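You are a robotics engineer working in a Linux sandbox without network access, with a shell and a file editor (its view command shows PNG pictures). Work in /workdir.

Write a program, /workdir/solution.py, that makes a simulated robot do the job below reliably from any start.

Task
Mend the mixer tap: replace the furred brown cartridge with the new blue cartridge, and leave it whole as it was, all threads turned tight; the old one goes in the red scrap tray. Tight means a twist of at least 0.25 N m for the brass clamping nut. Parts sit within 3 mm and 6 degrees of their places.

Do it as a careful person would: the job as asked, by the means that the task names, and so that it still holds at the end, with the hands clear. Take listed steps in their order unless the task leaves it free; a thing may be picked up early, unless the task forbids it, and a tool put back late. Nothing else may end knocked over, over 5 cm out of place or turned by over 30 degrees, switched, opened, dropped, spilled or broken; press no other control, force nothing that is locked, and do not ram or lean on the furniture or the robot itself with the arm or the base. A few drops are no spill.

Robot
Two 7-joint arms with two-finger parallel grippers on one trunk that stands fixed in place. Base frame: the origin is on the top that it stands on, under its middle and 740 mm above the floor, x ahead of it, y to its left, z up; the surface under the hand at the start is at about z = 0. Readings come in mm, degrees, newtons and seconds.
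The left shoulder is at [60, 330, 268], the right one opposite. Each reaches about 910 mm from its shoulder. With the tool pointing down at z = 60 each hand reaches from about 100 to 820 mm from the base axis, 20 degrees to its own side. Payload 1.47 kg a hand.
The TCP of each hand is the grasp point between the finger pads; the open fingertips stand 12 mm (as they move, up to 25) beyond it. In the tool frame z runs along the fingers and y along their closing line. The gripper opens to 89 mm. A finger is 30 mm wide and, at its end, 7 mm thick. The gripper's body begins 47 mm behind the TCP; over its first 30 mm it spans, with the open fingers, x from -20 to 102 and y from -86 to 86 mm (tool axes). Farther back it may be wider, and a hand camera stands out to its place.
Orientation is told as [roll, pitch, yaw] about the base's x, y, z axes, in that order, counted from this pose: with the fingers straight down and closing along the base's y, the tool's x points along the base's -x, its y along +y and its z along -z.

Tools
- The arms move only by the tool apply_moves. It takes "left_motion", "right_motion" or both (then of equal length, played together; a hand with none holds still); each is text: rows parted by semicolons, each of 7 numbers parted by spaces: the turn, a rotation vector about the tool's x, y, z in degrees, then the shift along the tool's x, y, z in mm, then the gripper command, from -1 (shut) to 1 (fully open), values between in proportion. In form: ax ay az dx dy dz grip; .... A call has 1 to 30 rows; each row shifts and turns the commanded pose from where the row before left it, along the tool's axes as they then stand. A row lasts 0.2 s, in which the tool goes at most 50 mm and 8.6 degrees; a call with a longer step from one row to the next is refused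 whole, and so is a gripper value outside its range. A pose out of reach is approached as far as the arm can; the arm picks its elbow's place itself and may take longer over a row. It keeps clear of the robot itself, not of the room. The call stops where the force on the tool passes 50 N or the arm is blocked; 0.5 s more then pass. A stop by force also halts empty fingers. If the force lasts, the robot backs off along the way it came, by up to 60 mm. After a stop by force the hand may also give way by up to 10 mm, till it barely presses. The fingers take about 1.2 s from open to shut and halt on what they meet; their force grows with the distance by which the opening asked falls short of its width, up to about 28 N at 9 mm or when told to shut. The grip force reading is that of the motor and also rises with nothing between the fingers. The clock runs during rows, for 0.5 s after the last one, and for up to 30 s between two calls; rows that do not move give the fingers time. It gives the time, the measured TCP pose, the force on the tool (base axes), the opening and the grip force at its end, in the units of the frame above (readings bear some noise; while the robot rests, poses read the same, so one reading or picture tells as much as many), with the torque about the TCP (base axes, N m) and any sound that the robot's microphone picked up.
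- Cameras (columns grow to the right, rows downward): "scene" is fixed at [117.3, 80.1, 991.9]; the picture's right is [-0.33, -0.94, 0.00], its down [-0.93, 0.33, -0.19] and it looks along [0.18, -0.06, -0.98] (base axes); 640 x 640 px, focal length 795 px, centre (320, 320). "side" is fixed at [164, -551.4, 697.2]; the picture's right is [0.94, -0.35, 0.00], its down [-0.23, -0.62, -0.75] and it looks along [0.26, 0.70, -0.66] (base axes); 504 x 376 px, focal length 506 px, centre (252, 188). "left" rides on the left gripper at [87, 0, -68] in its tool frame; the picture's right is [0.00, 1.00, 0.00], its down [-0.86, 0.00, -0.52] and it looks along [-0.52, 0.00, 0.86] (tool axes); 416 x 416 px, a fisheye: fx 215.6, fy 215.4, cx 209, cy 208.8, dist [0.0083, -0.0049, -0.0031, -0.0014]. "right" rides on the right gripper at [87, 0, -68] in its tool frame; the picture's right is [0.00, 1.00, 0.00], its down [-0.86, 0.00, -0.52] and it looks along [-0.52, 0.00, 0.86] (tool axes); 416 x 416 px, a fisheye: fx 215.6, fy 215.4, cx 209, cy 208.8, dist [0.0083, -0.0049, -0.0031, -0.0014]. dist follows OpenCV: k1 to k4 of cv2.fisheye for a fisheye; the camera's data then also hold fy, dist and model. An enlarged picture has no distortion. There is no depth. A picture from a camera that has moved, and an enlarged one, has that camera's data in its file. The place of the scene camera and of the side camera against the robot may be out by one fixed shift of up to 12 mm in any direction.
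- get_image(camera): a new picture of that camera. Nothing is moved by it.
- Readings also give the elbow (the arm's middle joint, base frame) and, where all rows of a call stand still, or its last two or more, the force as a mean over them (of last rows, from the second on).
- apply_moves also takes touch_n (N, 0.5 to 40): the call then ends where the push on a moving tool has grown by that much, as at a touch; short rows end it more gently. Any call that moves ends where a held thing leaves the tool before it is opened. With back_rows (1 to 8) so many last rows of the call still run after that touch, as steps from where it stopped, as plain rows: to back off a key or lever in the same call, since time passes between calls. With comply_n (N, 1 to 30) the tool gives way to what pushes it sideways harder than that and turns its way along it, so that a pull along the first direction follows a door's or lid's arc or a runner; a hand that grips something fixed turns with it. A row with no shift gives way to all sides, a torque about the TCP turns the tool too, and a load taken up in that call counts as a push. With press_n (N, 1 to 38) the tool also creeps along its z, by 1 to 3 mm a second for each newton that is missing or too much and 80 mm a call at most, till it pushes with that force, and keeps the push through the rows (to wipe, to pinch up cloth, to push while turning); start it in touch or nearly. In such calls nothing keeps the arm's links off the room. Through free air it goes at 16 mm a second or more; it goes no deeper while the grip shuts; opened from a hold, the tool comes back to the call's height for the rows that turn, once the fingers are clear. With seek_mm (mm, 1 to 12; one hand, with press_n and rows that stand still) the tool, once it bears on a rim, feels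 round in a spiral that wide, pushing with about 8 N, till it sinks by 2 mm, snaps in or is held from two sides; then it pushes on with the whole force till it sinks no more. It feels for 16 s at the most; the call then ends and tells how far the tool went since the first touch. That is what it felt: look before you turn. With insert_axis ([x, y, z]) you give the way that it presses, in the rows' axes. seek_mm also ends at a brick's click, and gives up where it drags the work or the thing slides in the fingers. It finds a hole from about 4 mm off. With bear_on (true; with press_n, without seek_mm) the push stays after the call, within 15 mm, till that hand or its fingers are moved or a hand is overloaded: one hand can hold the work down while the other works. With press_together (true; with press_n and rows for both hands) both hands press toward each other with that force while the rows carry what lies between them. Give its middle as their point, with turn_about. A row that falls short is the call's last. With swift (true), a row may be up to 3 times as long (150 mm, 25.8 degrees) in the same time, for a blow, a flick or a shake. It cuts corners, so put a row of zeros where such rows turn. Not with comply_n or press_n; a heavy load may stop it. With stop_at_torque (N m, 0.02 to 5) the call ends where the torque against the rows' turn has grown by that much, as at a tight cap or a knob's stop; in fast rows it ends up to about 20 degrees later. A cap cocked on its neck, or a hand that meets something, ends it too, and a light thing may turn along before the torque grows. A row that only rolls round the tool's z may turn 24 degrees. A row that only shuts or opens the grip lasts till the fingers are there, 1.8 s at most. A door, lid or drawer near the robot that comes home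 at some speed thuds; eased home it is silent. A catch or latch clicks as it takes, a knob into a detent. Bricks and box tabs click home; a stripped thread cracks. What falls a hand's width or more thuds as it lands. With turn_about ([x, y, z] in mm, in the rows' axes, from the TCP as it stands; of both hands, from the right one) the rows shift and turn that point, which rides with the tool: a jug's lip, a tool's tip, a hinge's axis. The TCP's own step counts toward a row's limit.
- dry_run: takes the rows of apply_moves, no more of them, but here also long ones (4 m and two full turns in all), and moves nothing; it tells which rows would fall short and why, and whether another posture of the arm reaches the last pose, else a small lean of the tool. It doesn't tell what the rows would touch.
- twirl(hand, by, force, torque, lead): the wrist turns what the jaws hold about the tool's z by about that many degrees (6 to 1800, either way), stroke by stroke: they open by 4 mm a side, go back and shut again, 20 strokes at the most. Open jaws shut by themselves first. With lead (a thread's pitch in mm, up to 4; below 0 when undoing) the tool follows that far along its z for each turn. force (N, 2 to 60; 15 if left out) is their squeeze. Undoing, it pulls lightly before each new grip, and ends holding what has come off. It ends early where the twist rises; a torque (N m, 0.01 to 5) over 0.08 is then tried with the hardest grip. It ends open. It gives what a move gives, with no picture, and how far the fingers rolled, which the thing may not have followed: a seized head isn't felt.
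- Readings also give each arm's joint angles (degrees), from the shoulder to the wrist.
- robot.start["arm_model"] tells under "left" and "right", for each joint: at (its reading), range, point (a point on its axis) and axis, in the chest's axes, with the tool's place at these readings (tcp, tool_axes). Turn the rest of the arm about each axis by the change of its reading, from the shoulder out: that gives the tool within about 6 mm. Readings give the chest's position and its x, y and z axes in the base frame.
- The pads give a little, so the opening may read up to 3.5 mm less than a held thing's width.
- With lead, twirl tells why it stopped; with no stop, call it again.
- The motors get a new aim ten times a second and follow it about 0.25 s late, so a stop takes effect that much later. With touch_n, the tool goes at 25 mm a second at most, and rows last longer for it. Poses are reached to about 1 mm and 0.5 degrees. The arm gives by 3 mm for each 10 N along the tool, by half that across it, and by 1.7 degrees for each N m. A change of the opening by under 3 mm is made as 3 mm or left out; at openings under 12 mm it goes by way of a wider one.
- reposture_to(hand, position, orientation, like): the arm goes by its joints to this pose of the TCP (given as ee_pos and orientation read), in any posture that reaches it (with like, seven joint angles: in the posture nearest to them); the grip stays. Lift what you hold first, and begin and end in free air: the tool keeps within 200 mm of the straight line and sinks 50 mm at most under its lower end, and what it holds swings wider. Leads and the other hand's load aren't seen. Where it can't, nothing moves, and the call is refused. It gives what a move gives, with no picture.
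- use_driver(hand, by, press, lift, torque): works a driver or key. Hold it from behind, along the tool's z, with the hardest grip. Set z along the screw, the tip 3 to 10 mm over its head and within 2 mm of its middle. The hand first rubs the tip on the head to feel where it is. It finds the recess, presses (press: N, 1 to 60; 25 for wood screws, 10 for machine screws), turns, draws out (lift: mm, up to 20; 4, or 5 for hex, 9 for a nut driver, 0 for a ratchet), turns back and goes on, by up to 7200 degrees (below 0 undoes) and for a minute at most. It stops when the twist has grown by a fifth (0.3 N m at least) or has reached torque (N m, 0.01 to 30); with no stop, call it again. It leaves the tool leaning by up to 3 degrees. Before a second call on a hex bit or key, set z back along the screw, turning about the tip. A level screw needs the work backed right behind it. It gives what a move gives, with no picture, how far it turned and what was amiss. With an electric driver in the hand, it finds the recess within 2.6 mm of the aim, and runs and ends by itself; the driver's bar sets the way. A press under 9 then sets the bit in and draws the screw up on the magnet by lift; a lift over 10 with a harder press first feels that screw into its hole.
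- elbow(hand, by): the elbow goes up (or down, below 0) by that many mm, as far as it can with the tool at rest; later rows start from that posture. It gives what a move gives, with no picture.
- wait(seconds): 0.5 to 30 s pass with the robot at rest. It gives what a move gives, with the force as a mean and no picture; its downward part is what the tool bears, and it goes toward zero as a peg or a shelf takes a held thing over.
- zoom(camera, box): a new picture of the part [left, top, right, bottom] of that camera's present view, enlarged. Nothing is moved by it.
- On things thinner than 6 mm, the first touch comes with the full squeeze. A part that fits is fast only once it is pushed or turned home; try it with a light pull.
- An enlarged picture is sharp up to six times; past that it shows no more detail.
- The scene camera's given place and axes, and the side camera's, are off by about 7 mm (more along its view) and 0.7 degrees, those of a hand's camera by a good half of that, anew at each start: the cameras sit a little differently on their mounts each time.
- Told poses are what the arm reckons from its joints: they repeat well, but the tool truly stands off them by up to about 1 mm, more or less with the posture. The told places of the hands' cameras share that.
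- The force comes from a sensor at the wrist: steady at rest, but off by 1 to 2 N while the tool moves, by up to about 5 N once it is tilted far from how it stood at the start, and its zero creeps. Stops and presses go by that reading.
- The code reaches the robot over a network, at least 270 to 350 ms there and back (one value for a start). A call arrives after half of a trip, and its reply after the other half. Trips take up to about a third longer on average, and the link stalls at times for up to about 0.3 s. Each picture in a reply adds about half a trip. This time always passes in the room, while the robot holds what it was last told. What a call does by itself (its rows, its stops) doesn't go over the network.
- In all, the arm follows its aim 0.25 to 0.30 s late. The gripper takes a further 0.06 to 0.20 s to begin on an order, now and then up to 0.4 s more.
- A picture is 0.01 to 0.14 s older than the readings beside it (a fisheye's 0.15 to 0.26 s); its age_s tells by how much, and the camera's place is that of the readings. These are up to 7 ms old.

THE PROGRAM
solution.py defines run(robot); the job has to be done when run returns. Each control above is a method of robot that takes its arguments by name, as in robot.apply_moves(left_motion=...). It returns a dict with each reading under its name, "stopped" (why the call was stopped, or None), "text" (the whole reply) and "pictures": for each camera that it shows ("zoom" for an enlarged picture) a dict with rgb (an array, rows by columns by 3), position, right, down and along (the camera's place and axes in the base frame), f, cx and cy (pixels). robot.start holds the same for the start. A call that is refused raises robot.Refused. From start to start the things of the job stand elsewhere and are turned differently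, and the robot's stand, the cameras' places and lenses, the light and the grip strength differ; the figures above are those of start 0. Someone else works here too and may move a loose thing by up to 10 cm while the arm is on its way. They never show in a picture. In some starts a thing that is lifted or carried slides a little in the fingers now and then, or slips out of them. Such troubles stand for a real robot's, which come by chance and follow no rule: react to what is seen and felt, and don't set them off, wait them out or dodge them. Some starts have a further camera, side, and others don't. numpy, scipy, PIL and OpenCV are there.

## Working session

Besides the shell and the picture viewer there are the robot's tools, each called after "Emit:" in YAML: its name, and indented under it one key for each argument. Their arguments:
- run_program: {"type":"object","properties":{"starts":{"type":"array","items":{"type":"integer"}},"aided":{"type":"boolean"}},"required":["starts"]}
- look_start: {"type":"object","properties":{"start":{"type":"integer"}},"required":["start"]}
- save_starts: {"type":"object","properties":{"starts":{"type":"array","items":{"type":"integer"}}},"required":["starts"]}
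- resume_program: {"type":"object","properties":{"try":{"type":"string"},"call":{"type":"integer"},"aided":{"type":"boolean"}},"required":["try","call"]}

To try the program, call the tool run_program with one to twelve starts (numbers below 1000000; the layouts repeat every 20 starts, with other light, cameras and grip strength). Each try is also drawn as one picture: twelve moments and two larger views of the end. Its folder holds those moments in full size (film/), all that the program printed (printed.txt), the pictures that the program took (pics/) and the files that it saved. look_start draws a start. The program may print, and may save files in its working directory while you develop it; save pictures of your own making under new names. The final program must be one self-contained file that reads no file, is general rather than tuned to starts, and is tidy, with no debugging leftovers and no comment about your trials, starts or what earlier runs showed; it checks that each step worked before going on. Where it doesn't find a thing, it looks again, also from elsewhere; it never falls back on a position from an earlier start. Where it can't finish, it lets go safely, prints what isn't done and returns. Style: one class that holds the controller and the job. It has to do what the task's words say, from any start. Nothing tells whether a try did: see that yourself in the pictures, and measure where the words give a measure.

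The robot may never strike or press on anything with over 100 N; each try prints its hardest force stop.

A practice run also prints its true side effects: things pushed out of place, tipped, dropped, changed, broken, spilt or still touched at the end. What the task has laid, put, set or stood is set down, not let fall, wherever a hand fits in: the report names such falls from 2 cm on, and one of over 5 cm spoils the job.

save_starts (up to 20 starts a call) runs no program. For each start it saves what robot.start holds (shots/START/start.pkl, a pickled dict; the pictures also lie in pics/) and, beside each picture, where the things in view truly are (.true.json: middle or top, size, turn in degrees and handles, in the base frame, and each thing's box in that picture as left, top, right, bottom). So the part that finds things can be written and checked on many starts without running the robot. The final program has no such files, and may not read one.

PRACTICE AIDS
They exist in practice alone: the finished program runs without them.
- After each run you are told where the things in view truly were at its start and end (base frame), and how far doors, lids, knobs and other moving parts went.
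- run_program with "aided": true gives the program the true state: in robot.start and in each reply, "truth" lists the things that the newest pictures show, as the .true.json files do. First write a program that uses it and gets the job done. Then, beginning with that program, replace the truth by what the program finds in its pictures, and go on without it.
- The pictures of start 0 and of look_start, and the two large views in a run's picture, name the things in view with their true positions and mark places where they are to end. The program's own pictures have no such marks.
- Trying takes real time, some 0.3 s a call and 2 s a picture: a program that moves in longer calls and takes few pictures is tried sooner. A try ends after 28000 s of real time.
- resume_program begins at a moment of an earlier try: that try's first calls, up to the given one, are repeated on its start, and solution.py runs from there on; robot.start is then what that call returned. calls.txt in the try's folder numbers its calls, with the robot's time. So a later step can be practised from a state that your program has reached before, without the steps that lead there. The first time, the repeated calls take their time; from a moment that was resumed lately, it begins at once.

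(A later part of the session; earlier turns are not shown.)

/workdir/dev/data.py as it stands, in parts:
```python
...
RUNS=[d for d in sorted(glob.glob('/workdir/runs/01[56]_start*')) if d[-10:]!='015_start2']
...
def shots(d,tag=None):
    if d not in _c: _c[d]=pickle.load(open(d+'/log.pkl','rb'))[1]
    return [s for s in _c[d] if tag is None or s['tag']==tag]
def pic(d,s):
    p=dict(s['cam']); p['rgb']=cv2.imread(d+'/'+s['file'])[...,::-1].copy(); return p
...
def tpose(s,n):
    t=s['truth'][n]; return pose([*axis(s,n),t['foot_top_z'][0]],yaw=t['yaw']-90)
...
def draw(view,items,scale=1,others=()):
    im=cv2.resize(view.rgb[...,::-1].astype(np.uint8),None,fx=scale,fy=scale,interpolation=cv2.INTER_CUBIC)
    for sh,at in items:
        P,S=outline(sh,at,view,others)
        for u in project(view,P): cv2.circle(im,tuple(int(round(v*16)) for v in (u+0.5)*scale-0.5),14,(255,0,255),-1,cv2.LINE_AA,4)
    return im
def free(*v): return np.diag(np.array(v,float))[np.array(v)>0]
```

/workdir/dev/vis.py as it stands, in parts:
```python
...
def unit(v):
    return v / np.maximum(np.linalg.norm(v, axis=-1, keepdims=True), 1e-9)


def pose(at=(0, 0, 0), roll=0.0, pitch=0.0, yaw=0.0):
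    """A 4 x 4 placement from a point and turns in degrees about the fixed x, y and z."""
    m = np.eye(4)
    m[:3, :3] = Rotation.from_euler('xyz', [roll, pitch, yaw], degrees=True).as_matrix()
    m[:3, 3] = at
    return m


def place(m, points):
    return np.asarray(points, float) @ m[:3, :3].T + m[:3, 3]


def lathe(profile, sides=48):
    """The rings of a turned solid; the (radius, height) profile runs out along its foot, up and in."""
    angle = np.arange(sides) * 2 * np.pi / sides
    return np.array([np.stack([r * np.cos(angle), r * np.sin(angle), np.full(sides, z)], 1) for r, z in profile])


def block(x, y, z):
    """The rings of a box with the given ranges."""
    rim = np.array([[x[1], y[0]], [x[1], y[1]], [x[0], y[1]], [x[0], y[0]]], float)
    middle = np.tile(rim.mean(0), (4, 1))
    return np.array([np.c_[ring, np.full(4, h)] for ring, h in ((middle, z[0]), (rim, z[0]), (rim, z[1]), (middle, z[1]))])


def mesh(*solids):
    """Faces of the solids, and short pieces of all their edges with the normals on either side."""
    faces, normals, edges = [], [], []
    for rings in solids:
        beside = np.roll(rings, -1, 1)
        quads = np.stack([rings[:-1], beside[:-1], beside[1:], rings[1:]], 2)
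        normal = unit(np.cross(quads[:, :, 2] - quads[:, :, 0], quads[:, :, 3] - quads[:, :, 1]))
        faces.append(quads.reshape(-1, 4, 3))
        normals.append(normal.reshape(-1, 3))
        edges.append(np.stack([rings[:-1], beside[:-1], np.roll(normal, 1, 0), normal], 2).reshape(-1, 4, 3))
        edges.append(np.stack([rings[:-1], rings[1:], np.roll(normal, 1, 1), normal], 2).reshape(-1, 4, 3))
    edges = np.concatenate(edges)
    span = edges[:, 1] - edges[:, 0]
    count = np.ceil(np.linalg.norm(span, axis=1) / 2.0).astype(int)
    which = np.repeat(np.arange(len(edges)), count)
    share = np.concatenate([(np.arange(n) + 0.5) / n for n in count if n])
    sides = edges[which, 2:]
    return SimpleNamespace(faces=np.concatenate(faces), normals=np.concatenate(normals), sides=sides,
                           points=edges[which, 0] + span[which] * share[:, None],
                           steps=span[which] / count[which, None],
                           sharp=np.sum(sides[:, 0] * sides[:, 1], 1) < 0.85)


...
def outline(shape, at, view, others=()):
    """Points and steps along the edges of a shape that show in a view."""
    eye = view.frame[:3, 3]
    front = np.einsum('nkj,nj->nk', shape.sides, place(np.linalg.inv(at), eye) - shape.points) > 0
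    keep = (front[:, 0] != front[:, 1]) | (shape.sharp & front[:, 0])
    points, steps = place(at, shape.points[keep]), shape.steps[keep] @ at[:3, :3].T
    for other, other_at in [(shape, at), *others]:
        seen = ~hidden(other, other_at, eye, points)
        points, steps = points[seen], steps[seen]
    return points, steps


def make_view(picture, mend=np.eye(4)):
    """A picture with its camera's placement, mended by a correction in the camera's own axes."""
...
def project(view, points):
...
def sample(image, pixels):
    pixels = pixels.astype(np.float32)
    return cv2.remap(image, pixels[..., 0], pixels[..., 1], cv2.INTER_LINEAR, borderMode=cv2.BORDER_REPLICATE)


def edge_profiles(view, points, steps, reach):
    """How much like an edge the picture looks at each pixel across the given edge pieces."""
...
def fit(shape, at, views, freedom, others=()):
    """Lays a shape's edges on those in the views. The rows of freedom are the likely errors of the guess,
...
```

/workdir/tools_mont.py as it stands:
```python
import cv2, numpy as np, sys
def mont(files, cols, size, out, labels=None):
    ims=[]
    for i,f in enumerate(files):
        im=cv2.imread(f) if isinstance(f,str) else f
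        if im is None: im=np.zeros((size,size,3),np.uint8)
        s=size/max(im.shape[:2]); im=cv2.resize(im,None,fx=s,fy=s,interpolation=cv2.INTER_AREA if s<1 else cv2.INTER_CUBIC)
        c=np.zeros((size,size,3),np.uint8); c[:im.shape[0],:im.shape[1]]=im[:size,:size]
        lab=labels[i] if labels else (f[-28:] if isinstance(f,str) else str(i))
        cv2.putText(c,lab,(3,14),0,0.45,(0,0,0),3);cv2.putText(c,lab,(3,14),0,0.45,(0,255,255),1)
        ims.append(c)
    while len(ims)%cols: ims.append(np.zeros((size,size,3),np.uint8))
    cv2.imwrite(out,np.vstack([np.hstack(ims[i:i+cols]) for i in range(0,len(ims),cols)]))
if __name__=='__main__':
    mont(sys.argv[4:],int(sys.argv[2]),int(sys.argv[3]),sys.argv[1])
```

View /workdir/v/a.png

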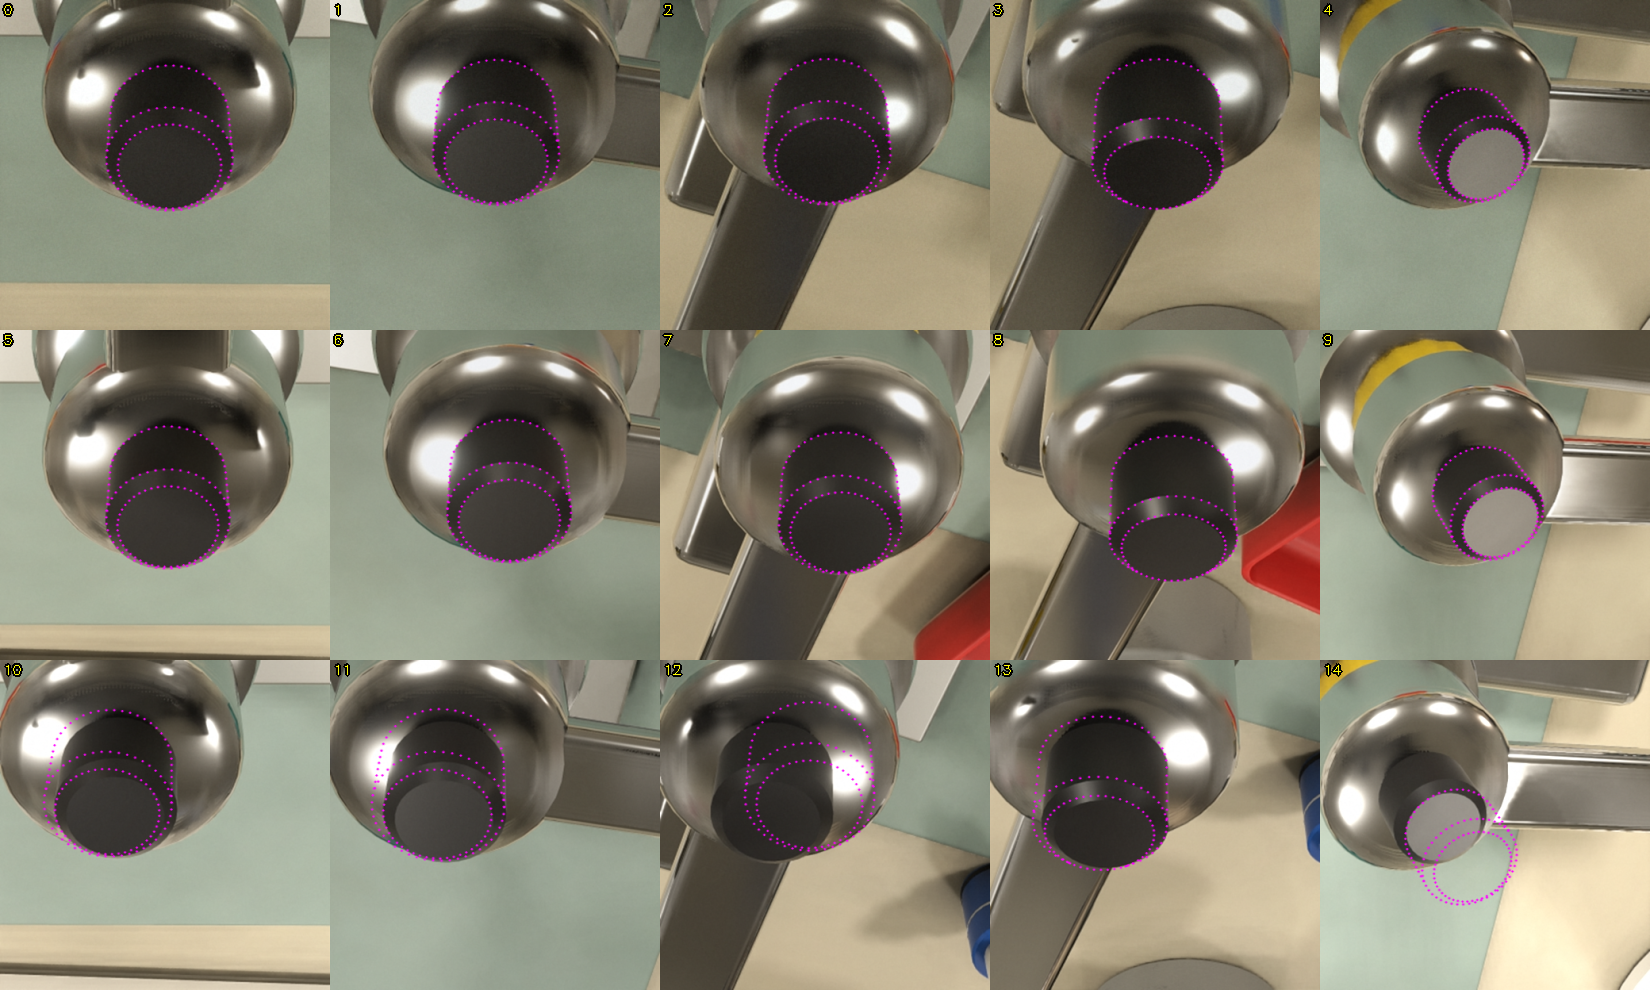

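```bash
cd /workdir/dev && cat >> vis.py <<'E'


def edge_maps(view, slack):
    """Edge strength for eight directions, stacked one below the other and widened by some pixels."""
    du, dv = np.gradient(view.tone, axis=1), np.gradient(view.tone, axis=0)
    size = 1 + 2 * int(slack)
    maps = []
    for angle in np.arange(8) * np.pi / 8:
        c, s = np.cos(angle), np.sin(angle)
        slope = np.linalg.norm(du * c + dv * s, axis=2) - np.linalg.norm(dv * c - du * s, axis=2)
        crest = np.maximum(slope - cv2.GaussianBlur(np.maximum(slope, 0), (0, 0), 3.0), 0)
        strength = cv2.GaussianBlur((crest / (crest + 0.03)).astype(np.float32), (0, 0), 0.7)
        strength = cv2.GaussianBlur(cv2.dilate(strength, np.ones((size, size))), (0, 0), 0.3 + slack / 2)
        strength[[0, -1]] = strength[:, [0, -1]] = 0
        maps.append(strength)
    return np.concatenate(maps)


def sweep(shape, guesses, view, reach, step=1.5, others=()):
    """Slides each guess over the level plane; gives the placements with the best edges first."""
    distance = np.linalg.norm(guesses[0][:3, 3] - view.frame[:3, 3])
    maps = edge_maps(view, 0.5 * step * view.focal[0] / distance)
    height, width = view.rgb.shape[:2]
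    line = np.arange(-reach, reach + step / 2, step)
    shifts = np.stack(np.broadcast_arrays(line[:, None], line, 0.0), 2).reshape(-1, 3)
    shifts = shifts[np.linalg.norm(shifts, axis=1) <= reach + step / 2]
    found = []
    for at in guesses:
        points, steps = outline(shape, at, view, others)
        along = project(view, points + steps) - project(view, points)
        run = np.cumsum(np.linalg.norm(along, axis=1))
        pick = np.searchsorted(run, (np.arange(120) + 0.5) / 120 * run[-1])
        layer = np.round(np.arctan2(-along[pick, 0], along[pick, 1]) * 8 / np.pi) % 8
        pixels = np.clip(project(view, points[pick] + shifts[:, None]), 0, [width - 1, height - 1])
        pixels[..., 1] += layer * height
        worth = sample(maps, pixels).mean(1)
        found.append((worth.max(), pose(shifts[worth.argmax()]) @ at))
    return [at for _, at in sorted(found, key=lambda item: -item[0])]
E
cat > t2.py <<'E'
from data import *
from scipy.optimize import least_squares
cap=mesh(lathe([(0,0),(9.5,0),(9.5,12.2),(7.7,14),(0,14)]))
cal={}
for d in RUNS:
    obs=[]
    for s in shots(d,'cal'):
        v=make_view(pic(d,s)); T=tpose(s,'cap')
        at=sweep(cap,[T],v,16,1.0)[0]
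        at,w,L=fit(cap,at,[v],free(2,2,3,0,0,0))
        obs.append((v.frame,place(np.linalg.inv(v.frame),place(at,[0,0,10])),w))
    def res(x,zprior):
        M=pose(x[:3],*x[3:6]); out=[]
        for F,q,w in obs:
            e=place(np.linalg.inv(F@M),x[6:9]+T[:3,3]+[0,0,10])-q; u=unit(q); out+=list((e-0.7*u*(e@u))/0.15)
        return np.r_[out,x[:3]/6,x[3:6]/0.4,x[8]/zprior]
    r=least_squares(res,np.zeros(9),args=(20,)); r2=least_squares(res,np.zeros(9),args=(0.5,))
    print(d[-8:],np.round(r.x,2),'rms',round(np.sqrt(np.mean(r.fun[:15]**2))*0.15,2),'|',np.round(r2.x,2),np.round(min(o[2] for o in obs),2))
    cal[d]=pose(r2.x[:3],*r2.x[3:6])
pickle.dump(cal,open('cal.pkl','wb'))
E
python3 t2.py
```

```text
5_start1 [-0.85  1.43 -2.56 -0.03  0.42 -0.31 -0.46  0.28 -0.14] rms 0.1 | [-0.89  1.5  -2.63 -0.02  0.43 -0.3  -0.46  0.29 -0.06] 0.55
5_start3 [-1.87 -3.82 -6.1  -0.27  0.03 -0.02 -0.56 -1.27  0.17] rms 0.04 | [-1.81 -3.91 -6.02 -0.28  0.   -0.02 -0.57 -1.27  0.06] 0.55
5_start4 [ 7.53  1.05 -7.29 -0.57  0.21 -0.08  0.16 -0.32 -0.17] rms 0.1 | [ 7.47  1.13 -7.37 -0.56  0.23 -0.08  0.16 -0.31 -0.06] 0.52
_start10 [ 0.69 -2.51 -1.11 -0.14 -0.53 -0.11 -0.44 -0.19 -0.22] rms 0.09 | [ 0.62 -2.4  -1.21 -0.13 -0.5  -0.1  -0.43 -0.18 -0.08] 0.55
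_start11 [-1.53 -3.05 -3.28  0.06 -0.13  0.12 -0.02 -0.32 -1.34] rms 0.08 | [-1.98 -2.37 -3.91  0.13  0.04  0.16  0.03 -0.3  -0.51] 0.55
_start12 [-2.95 -4.34  3.48 -0.06 -0.32  0.19 -0.5  -0.14 -0.93] rms 0.14 | [-3.25 -3.87  3.04 -0.01 -0.2   0.22 -0.46 -0.12 -0.35] 0.52
_start13 [ 4.47  0.69 -4.92  0.01 -0.4   0.41  0.35  0.03 -0.8 ] rms 0.11 | [ 4.2   1.08 -5.31  0.05 -0.3   0.43  0.38  0.05 -0.31] 0.56
_start14 [ 2.21 -6.    3.64 -0.27 -0.51  0.37 -0.63  0.34 -0.93] rms 0.14 | [ 1.92 -5.5   3.17 -0.2  -0.4   0.42 -0.59  0.36 -0.34] 0.55
_start15 [ 1.53  1.25  1.95  0.21 -0.08 -0.3   0.18 -0.41 -0.84] rms 0.11 | [ 1.26  1.66  1.56  0.25  0.02 -0.28  0.21 -0.39 -0.33] 0.55
6_start2 [-1.14 -5.03 -2.02 -0.21  0.01 -0.11 -0.01 -0.12 -0.07] rms 0.12 | [-1.16 -4.99 -2.05 -0.2   0.02 -0.1  -0.01 -0.12 -0.03] 0.54
6_start5 [ 4.05 -1.18 -0.06  0.03 -0.3   0.17 -1.01 -0.05 -0.59] rms 0.12 | [ 3.85 -0.89 -0.34  0.07 -0.23  0.19 -0.99 -0.04 -0.23] 0.56
6_start6 [ 2.29  6.04  0.42  0.17 -0.21 -0.04 -0.54  0.43 -0.73] rms 0.05 | [ 2.06  6.39  0.07  0.2  -0.12 -0.01 -0.51  0.45 -0.28] 0.51
6_start7 [ 1.61 -1.48 -6.8  -0.15 -0.09  0.12  0.07  0.14 -0.16] rms 0.06 | [ 1.56 -1.4  -6.87 -0.14 -0.07  0.12  0.08  0.14 -0.06] 0.51
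6_start8 [ 4.09 -3.29 -0.13 -0.17 -0.24  0.09 -0.3   0.91  0.2 ] rms 0.13 | [ 4.15 -3.39 -0.03 -0.18 -0.27  0.08 -0.31  0.91  0.07] 0.56
6_start9 [ 1.47 -1.68 -1.39  0.33 -0.21  0.14  0.47  0.33  0.05] rms 0.13 | [ 1.49 -1.71 -1.37  0.33 -0.22  0.14  0.46  0.33  0.02] 0.53
```

```bash
cd /workdir/dev && cat > shapes0.py <<'E'
from vis import *
def arc(r0,z0,r1,z1,n=6):
    a=np.linspace(0,np.pi/2,n+1); return [(r1+(r0-r1)*np.cos(t),z0+(z1-z0)*np.sin(t)) for t in a]
P0=dict(
cap=dict(r=9.5,c=1.8,cz=1.8),
ring=dict(r=17.9,b=11.5,h=12),
dome=dict(r=27.5,z0=30,r1=15,h=40.5,b=11.5,t=2),
nut=dict(a=24.5,hh=20,r=21.2,h=29,b=11.5,t=3,c=0.6),
cart=dict(r=15,h=36,c=1,r2=10.5,h2=62,s=5,h3=78.5,k0=12,k1=33,kx=18,ky=3),
lever=dict(r=20.8,z0=19,r1=10,h=25,p=4.7,ph=31,pc=1,w=12,az=15,at=7,L=78,sl=8))
def build(n,q):
    g=SimpleNamespace(**q)
    if n=='cap': return mesh(lathe([(0,0),(g.r,0),(g.r,14-g.cz),(g.r-g.c,14),(0,14)]))
    if n=='ring': return mesh(lathe([(g.b,0),(g.r,0),(g.r,g.h),(g.b,g.h),(g.b,0)]))
    if n=='dome': return mesh(lathe([(25.5,0),(g.r,0),*arc(g.r,g.z0,g.r1,g.h),(g.b,g.h),(g.b,g.h-g.t),(25.5,g.h-8),(25.5,0)]))
    if n=='nut': return mesh(lathe([(21.5,0),(g.a,0),(g.a,g.hh),(21.5,g.hh),(21.5,0)],6),lathe([(18,0),(21,0),(g.r,g.h-g.c),(g.r-g.c,g.h),(g.b,g.h),(g.b,g.h-g.t),(18,g.h-g.t),(18,0)]))
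    if n=='cart': return mesh(lathe([(0,0),(g.r,0),(g.r,g.h-g.c),(g.r-g.c,g.h),(g.r2,g.h),(g.r2,g.h2),(0,g.h2)]),block((-g.s,g.s),(-g.s,g.s),(g.h2,g.h3)),block((14.5,g.kx),(-g.ky,g.ky),(g.k0,g.k1)))
    if n=='lever': return mesh(lathe([(0,0),(g.r,0),*arc(g.r,g.z0,g.r1,g.h),(g.p,g.h),(g.p,g.ph-g.pc),(g.p-g.pc,g.ph),(0,g.ph)]),place(pose([0,0,g.az],pitch=-g.sl),block((15,g.L),(-g.w,g.w),(-g.at/2,g.at/2))))
E
cat > t3.py <<'E'
from data import *
from shapes0 import *
cal=pickle.load(open('cal.pkl','rb'))
ims=[]
d=RUNS[9]
for n,tag in (('ring','ring_stand'),('dome','dome_stand'),('nut','nut_stand'),('blue','blue_stand'),('lever','lever_stand'),('lever','lever_hover')):
    k='cart' if n=='blue' else n; sh=build(k,P0[k]); s=shots(d,tag)[0]
    v=make_view(pic(d,s),cal[d]); T=tpose(s,n); t=time.time()
    at,w,L=fit(sh,T,[v],free(1,1,0,0,0,2))
    print(n,np.round(at[:3,3]-T[:3,3],2),round(w,3),round(L),round(time.time()-t,2))
    im=draw(v,[(sh,at)],1.4 if 'stand' in tag else 4)
    if 'hover' in tag: u=project(v,place(at,[28,0,15]))*4; im=im[int(u[1])-300:int(u[1])+300,int(u[0])-300:int(u[0])+300]
    ims.append(im)
mont(ims,3,580,'../v/a.png')
E
python3 t3.py
```

```text
ring [-0.17 -0.33  0.  ] 0.426 256 0.02
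dome [-0.68 -0.06  0.  ] 0.256 324 0.02
nut [-0.04  0.37  0.  ] 0.433 531 0.04
blue [-0.17 -0.45  0.  ] 0.548 394 0.02
lever [-0.15  0.31  0.  ] 0.248 226 0.03
lever [-0.18 -1.04  0.  ] 0.34 340 0.03
```

View /workdir/v/a.png

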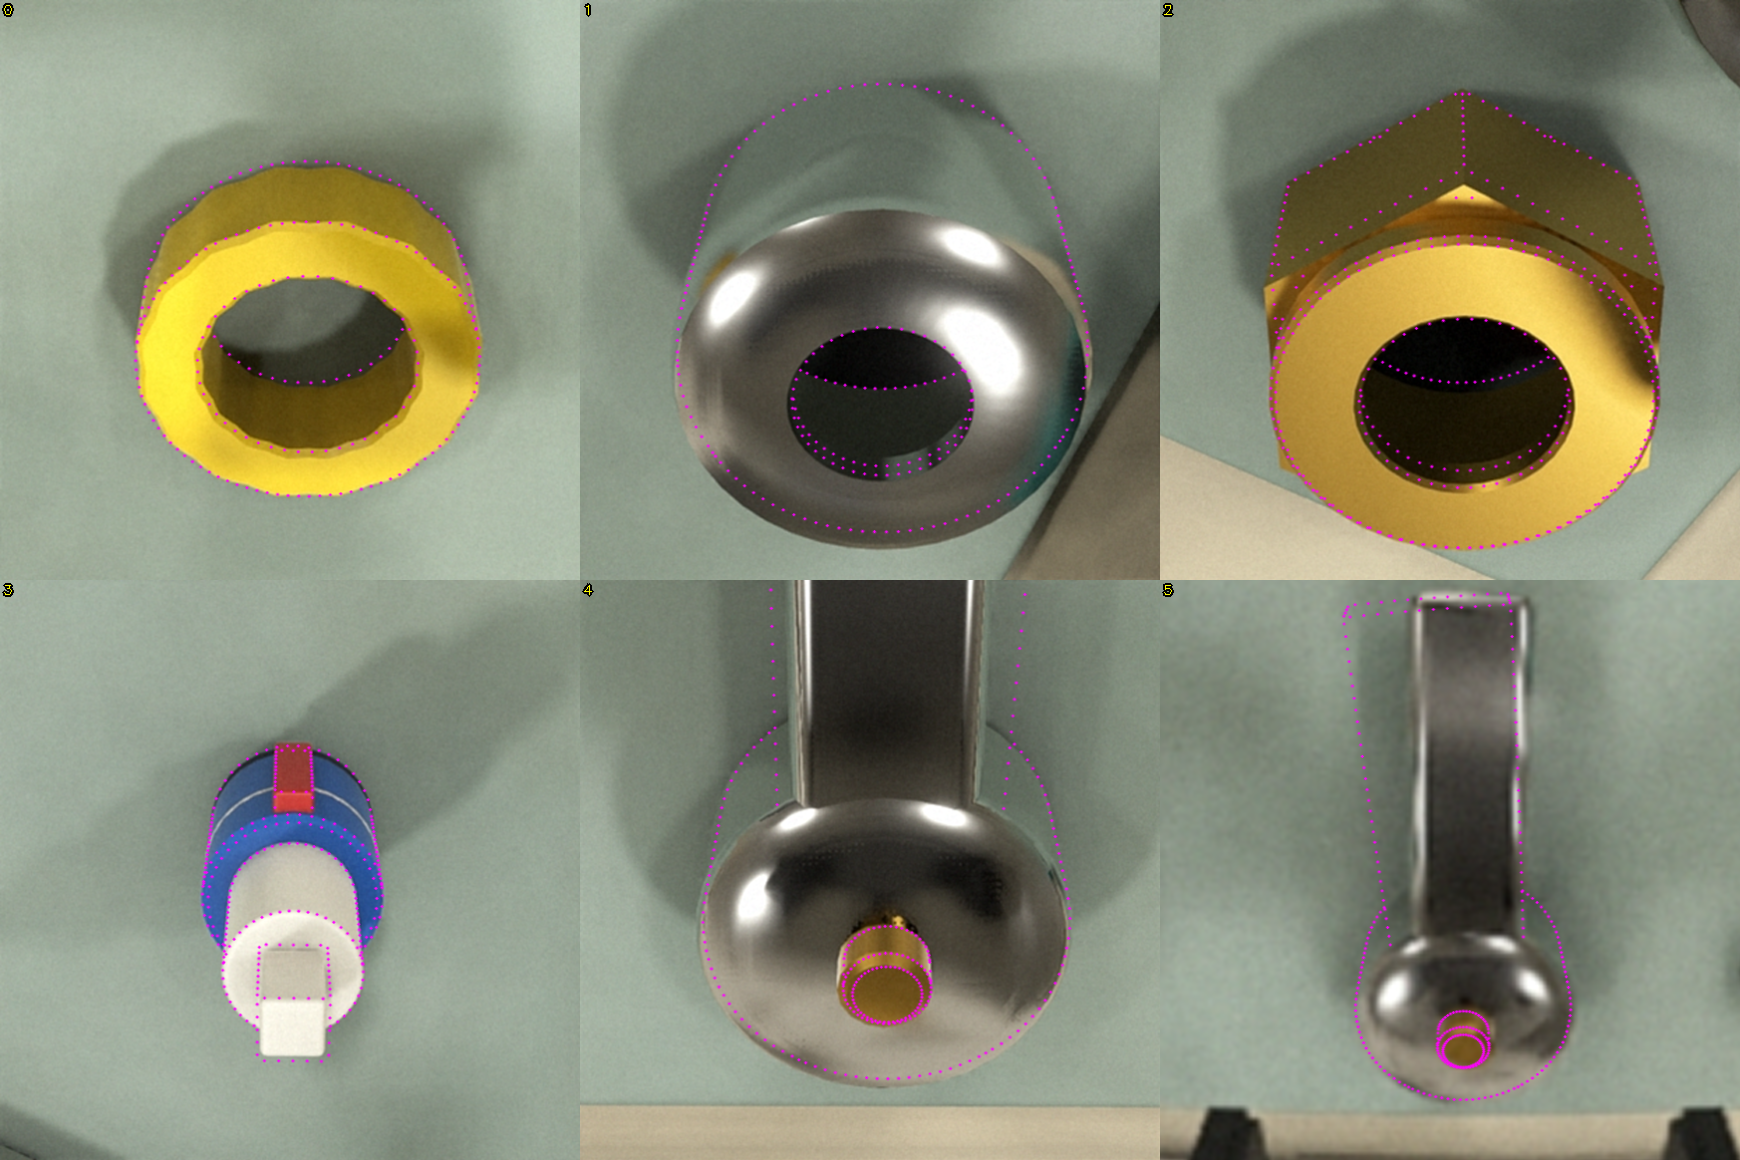

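```bash
cd /workdir/dev && cat > t4.py <<'E'
from data import *
ims=[]
for f,T in (('../runs/018_start7/hand_0_19.pkl',(255,85)),('../runs/002_start0/tap_side.pkl',(305,135))):
    p=pickle.load(open(f,'rb')); v=make_view(p)
    from shapes0 import *
    cap=build('cap',P0['cap']); at=sweep(cap,[pose([*T,162])],v,40,1.5)[0]; print(at[:3,3])
    v.frame[:3,3]-=at[:3,3]-[*T,162]
    k=4; x=np.arange(-120,80,1/k); z=np.arange(190,-20,-1/k)
    P=np.stack(np.broadcast_arrays(T[0]+x[None,:],T[1],z[:,None]),2)
    im=sample(v.rgb,project(v,P))[...,::-1].astype(np.uint8).copy()
    for a in range(-120,80,20): cv2.line(im,((a+120)*k,0),((a+120)*k,900),(0,255,0) if a==0 else (0,160,255),1); cv2.putText(im,str(a),((a+120)*k+2,12),0,0.4,(0,0,255))
    for a in range(0,190,20): cv2.line(im,(0,(190-a)*k),(900,(190-a)*k),(0,160,255),1); cv2.putText(im,str(a),(2,(190-a)*k-2),0,0.4,(0,0,255))
    ims.append(im)
cv2.imwrite('../v/a.png',np.hstack(ims))
E
python3 t4.py
```

```text
[269.  118.5 162. ]
[308.5 125.  162. ]
```

View /workdir/v/a.png

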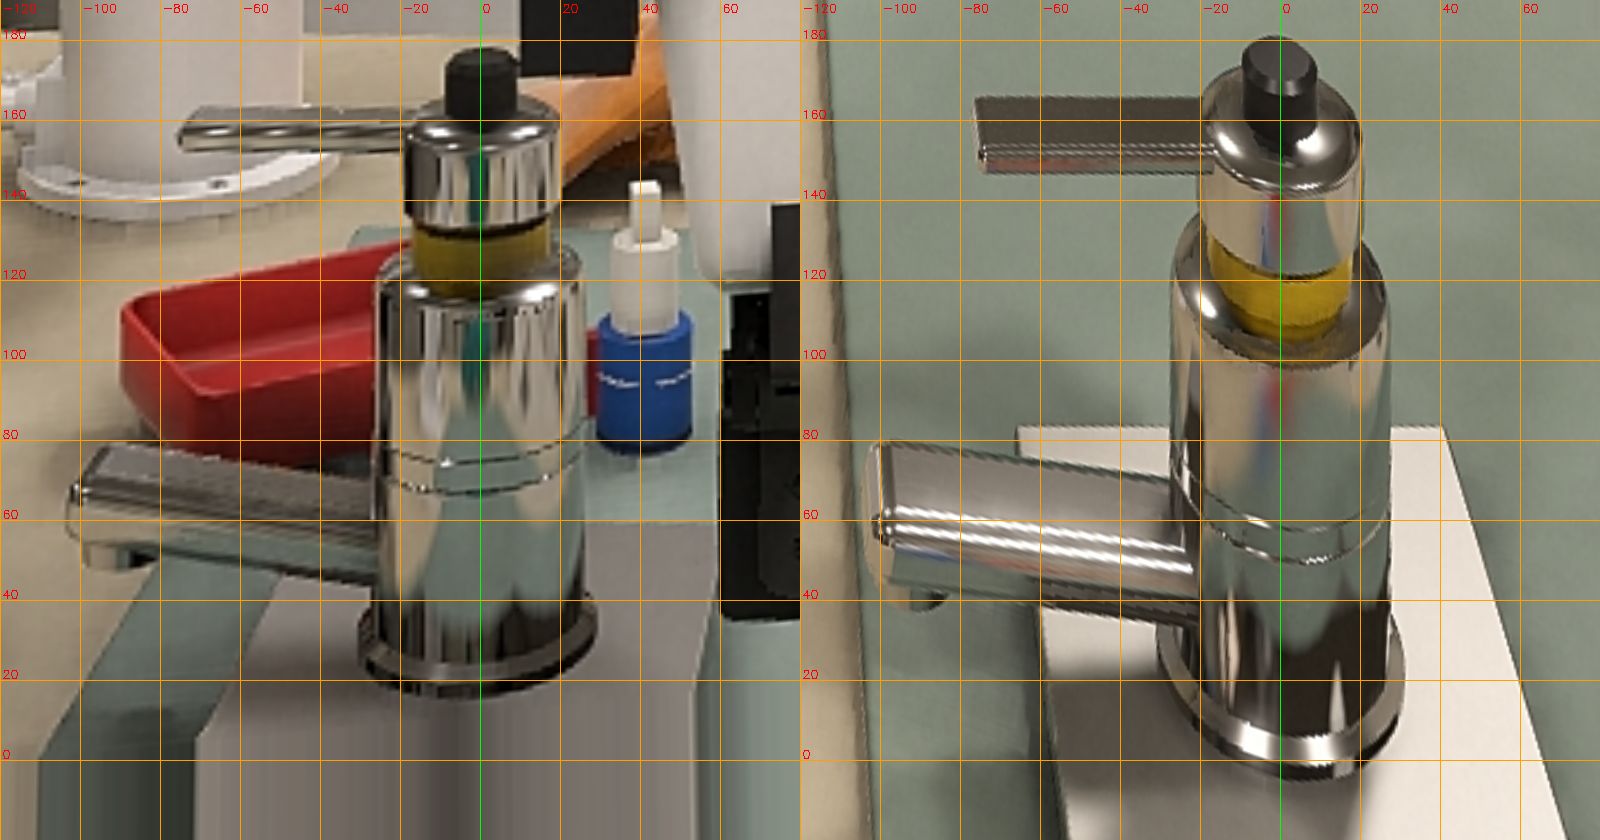

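```bash
cd /workdir/dev && python3 - <<'E'
s=open('vis.py').read()
s=s.replace('def mesh(*solids):','def mesh(*solids, mirror=False):').replace("sharp=np.sum(sides[:, 0] * sides[:, 1], 1) < 0.85)","sharp=np.sum(sides[:, 0] * sides[:, 1], 1) < 0.85, mirror=mirror)")
old=s[s.index("    front = np.einsum"):s.index("    points, steps = place(at, shape.points[keep])")]
new='''    gaze = unit(place(np.linalg.inv(at), eye) - shape.points)
    facing = np.einsum('nkj,nj->nk', shape.sides, gaze)
    front = facing > 0
    keep = (front[:, 0] != front[:, 1]) | (shape.sharp & front[:, 0])
    if shape.mirror:
        skyward = (2 * facing[..., None] * shape.sides - gaze[:, None]) @ at[2, :3] > -0.1
        keep |= front[:, 0] & (skyward[:, 0] != skyward[:, 1])
'''
s=s.replace(old,new)
open('vis.py','w').write(s)
E
cat > shapes0.py <<'E'
from vis import *
def arc(r0,z0,r1,z1,n=8):
    a=np.linspace(0,np.pi/2,n+1); return [(r1+(r0-r1)*np.cos(t),z0+(z1-z0)*np.sin(t)) for t in a]
P0=dict(
cap=dict(r=9.5,c=1.8,cz=1.8),
ring=dict(r=17.8,b=11.5,h=12),
dome=dict(r=27.5,z0=34,r1=21,h=40.5,b=12,bi=25.5),
nut=dict(a=24.5,hh=22,r=21.2,h=29,b=11.5,t=3,c=0.6,bi=19),
cart=dict(r=15,h=36,c=1,r2=10.5,h2=62,s=4.7,h3=78.5,k0=12,k1=33,kx=18,ky=3),
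lever=dict(r=20.8,z0=20,r1=15,h=25,p=4.7,ph=31,pc=1,w=9,az=20,at=7,L=78))
def build(n,q):
    g=SimpleNamespace(**q)
    if n=='cap': return mesh(lathe([(0,0),(g.r,0),(g.r,14-g.cz),(g.r-g.c,14),(0,14)]))
    if n=='ring': return mesh(lathe([(g.b,0),(g.r,0),(g.r,g.h),(g.b,g.h),(g.b,0)]))
    if n=='dome': return mesh(lathe([(g.bi,0),(g.r,0),*arc(g.r,g.z0,g.r1,g.h),(g.b,g.h),(g.bi,g.h-4),(g.bi,0)]),mirror=True)
    if n=='nut': return mesh(lathe([(23,0),(g.a,0),(g.a,g.hh),(23,g.hh),(23,0)],6),lathe([(g.bi,0),(21,0),(g.r,g.h-g.c),(g.r-g.c,g.h),(g.b+g.c,g.h),(g.b,g.h-g.c),(g.bi,g.h-g.t),(g.bi,0)]))
    if n=='cart': return mesh(lathe([(0,0),(g.r,0),(g.r,g.h-g.c),(g.r-g.c,g.h),(g.r2,g.h),(g.r2,g.h2),(0,g.h2)]),block((-g.s,g.s),(-g.s,g.s),(g.h2,g.h3)),block((14.5,g.kx),(-g.ky,g.ky),(g.k0,g.k1)))
    if n=='lever': return mesh(lathe([(0,0),(g.r,0),*arc(g.r,g.z0,g.r1,g.h),(g.p,g.h),(g.p,g.ph-g.pc),(g.p-g.pc,g.ph),(0,g.ph)]),block((15,g.L),(-g.w,g.w),(g.az-g.at/2,g.az+g.at/2)),mirror=True)
E
cat > t5.py <<'E'
from data import *
from shapes0 import *
import json
cal=pickle.load(open('cal.pkl','rb'))
def score(sh,at,v):
    P,S=outline(sh,at,v); pr,ac,L=edge_profiles(v,P,S,8); return (gaussian_filter1d(pr,0.7,axis=1)[:,8]@L)/L.sum()
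out={}
for n,tags in (('cap',['cap_stand','cap_seated']),('ring',['ring_stand']),('dome',['dome_stand']),('nut',['nut_stand']),('blue',['blue_stand']),('lever',['lever_stand','lever_hover'])):
    if n not in sys.argv[1:]: continue
    k='cart' if n=='blue' else n; q=dict(P0[k]); items=[]
    for d in RUNS:
        for tag in tags:
            for s in shots(d,tag)[:1]: items.append([make_view(pic(d,s),cal[d]),tpose(s,n)])
    items=items[:14]
    for it in range(4):
        sh=build(k,q); ws=[]
        for item in items:
            item[1],w,L=fit(sh,item[1],[item[0]],free(.7,.7,0,0,0,2 if k in('cart','lever','nut') else 0)); ws.append(w)
        print(n,it,np.round(np.mean(ws),3),{a:round(b,2) for a,b in q.items()},flush=True)
        for key in q:
            ds=np.array([-2,-1.4,-.9,-.5,-.25,0,.25,.5,.9,1.4,2])*(1 if it<2 else 0.4)*(0.4 if key in('c','pc','cz') else 1)
            sc=[]
            for dd in ds:
                sh=build(k,{**q,key:q[key]+dd}); sc.append(np.mean([score(sh,a,v) for v,a in items])-abs(dd)*0.001)
            q[key]=round(float(q[key]+ds[np.argmax(sc)]),2)
    print(n,q)
    sh=build(k,q); cv2.imwrite('../v/s_%s.png'%k,draw(items[8][0],[(sh,items[8][1])],1.4))
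E
(OMP_NUM_THREADS=1 python3 t5.py cap ring dome nut > /tmp/o1 &  OMP_NUM_THREADS=1 python3 t5.py blue lever > /tmp/o2; wait); cat /tmp/o1 /tmp/o2; cd ..; python3 tools_mont.py v/a.png 3 580 v/s_*.png
```

```text
cap 0 0.634 {'r': 9.5, 'c': 1.8, 'cz': 1.8}
cap 1 0.722 {'r': 9.5, 'c': 2.0, 'cz': 1.9}
cap 2 0.737 {'r': 9.5, 'c': 2.0, 'cz': 2.0}
cap 3 0.739 {'r': 9.5, 'c': 1.96, 'cz': 2.0}
cap {'r': 9.5, 'c': 1.96, 'cz': 2.0}
ring 0 0.42 {'r': 17.8, 'b': 11.5, 'h': 12}
ring 1 0.568 {'r': 17.8, 'b': 11.25, 'h': 11.75}
ring 2 0.568 {'r': 17.8, 'b': 11.25, 'h': 11.75}
ring 3 0.577 {'r': 17.8, 'b': 11.15, 'h': 11.75}
ring {'r': 17.8, 'b': 11.15, 'h': 11.75}
dome 0 0.436 {'r': 27.5, 'z0': 34, 'r1': 21, 'h': 40.5, 'b': 12, 'bi': 25.5}
dome 1 0.492 {'r': 27.75, 'z0': 34.0, 'r1': 21.0, 'h': 40.5, 'b': 11.75, 'bi': 25.25}
dome 2 0.494 {'r': 27.75, 'z0': 34.0, 'r1': 21.0, 'h': 40.5, 'b': 11.75, 'bi': 25.0}
dome 3 0.506 {'r': 27.65, 'z0': 34.2, 'r1': 21.1, 'h': 40.5, 'b': 11.85, 'bi': 25.1}
dome {'r': 27.65, 'z0': 34.2, 'r1': 21.1, 'h': 40.5, 'b': 11.85, 'bi': 25.1}
nut 0 0.445 {'a': 24.5, 'hh': 22, 'r': 21.2, 'h': 29, 'b': 11.5, 't': 3, 'c': 0.6, 'bi': 19}
nut 1 0.51 {'a': 24.5, 'hh': 23.4, 'r': 21.2, 'h': 29.0, 'b': 11.5, 't': 3.0, 'c': 0.6, 'bi': 19.5}
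nut 2 0.562 {'a': 24.75, 'hh': 23.9, 'r': 21.2, 'h': 29.0, 'b': 11.5, 't': 3.0, 'c': 0.6, 'bi': 19.5}
nut 3 0.598 {'a': 24.75, 'hh': 24.0, 'r': 21.3, 'h': 29.0, 'b': 11.4, 't': 3.0, 'c': 0.68, 'bi': 19.5}
nut {'a': 24.75, 'hh': 24.0, 'r': 21.3, 'h': 29.1, 'b': 11.3, 't': 3.0, 'c': 0.72, 'bi': 19.5}
blue 0 0.573 {'r': 15, 'h': 36, 'c': 1, 'r2': 10.5, 'h2': 62, 's': 4.7, 'h3': 78.5, 'k0': 12, 'k1': 33, 'kx': 18, 'ky': 3}
blue 1 0.645 {'r': 15.0, 'h': 35.75, 'c': 0.2, 'r2': 10.5, 'h2': 62.0, 's': 4.45, 'h3': 78.0, 'k0': 10.0, 'k1': 33.25, 'kx': 18.5, 'ky': 3.25}
blue 2 0.668 {'r': 15.25, 'h': 35.5, 'c': 0.2, 'r2': 10.5, 'h2': 62.0, 's': 4.45, 'h3': 78.25, 'k0': 10.0, 'k1': 34.65, 'kx': 18.5, 'ky': 3.25}
blue 3 0.698 {'r': 15.15, 'h': 35.3, 'c': 0.06, 'r2': 10.5, 'h2': 62.0, 's': 4.45, 'h3': 78.15, 'k0': 10.0, 'k1': 34.45, 'kx': 18.4, 'ky': 3.25}
blue {'r': 15.05, 'h': 34.94, 'c': 0.02, 'r2': 10.5, 'h2': 61.9, 's': 4.45, 'h3': 78.05, 'k0': 9.64, 'k1': 34.25, 'kx': 18.4, 'ky': 3.25}
lever 0 0.379 {'r': 20.8, 'z0': 20, 'r1': 15, 'h': 25, 'p': 4.7, 'ph': 31, 'pc': 1, 'w': 9, 'az': 20, 'at': 7, 'L': 78}
lever 1 0.471 {'r': 20.8, 'z0': 20.0, 'r1': 15.5, 'h': 25.0, 'p': 4.95, 'ph': 30.75, 'pc': 1.0, 'w': 7.0, 'az': 20.25, 'at': 7.0, 'L': 77.5}
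lever 2 0.478 {'r': 20.8, 'z0': 19.75, 'r1': 15.5, 'h': 25.0, 'p': 4.95, 'ph': 30.75, 'pc': 1.0, 'w': 7.0, 'az': 20.25, 'at': 6.5, 'L': 77.25}
lever 3 0.484 {'r': 20.8, 'z0': 19.75, 'r1': 15.6, 'h': 24.9, 'p': 5.05, 'ph': 30.85, 'pc': 1.04, 'w': 7.0, 'az': 20.15, 'at': 6.4, 'L': 77.25}
lever {'r': 20.8, 'z0': 19.75, 'r1': 15.7, 'h': 24.9, 'p': 5.05, 'ph': 30.85, 'pc': 1.04, 'w': 7.0, 'az': 20.15, 'at': 6.4, 'L': 77.25}
```

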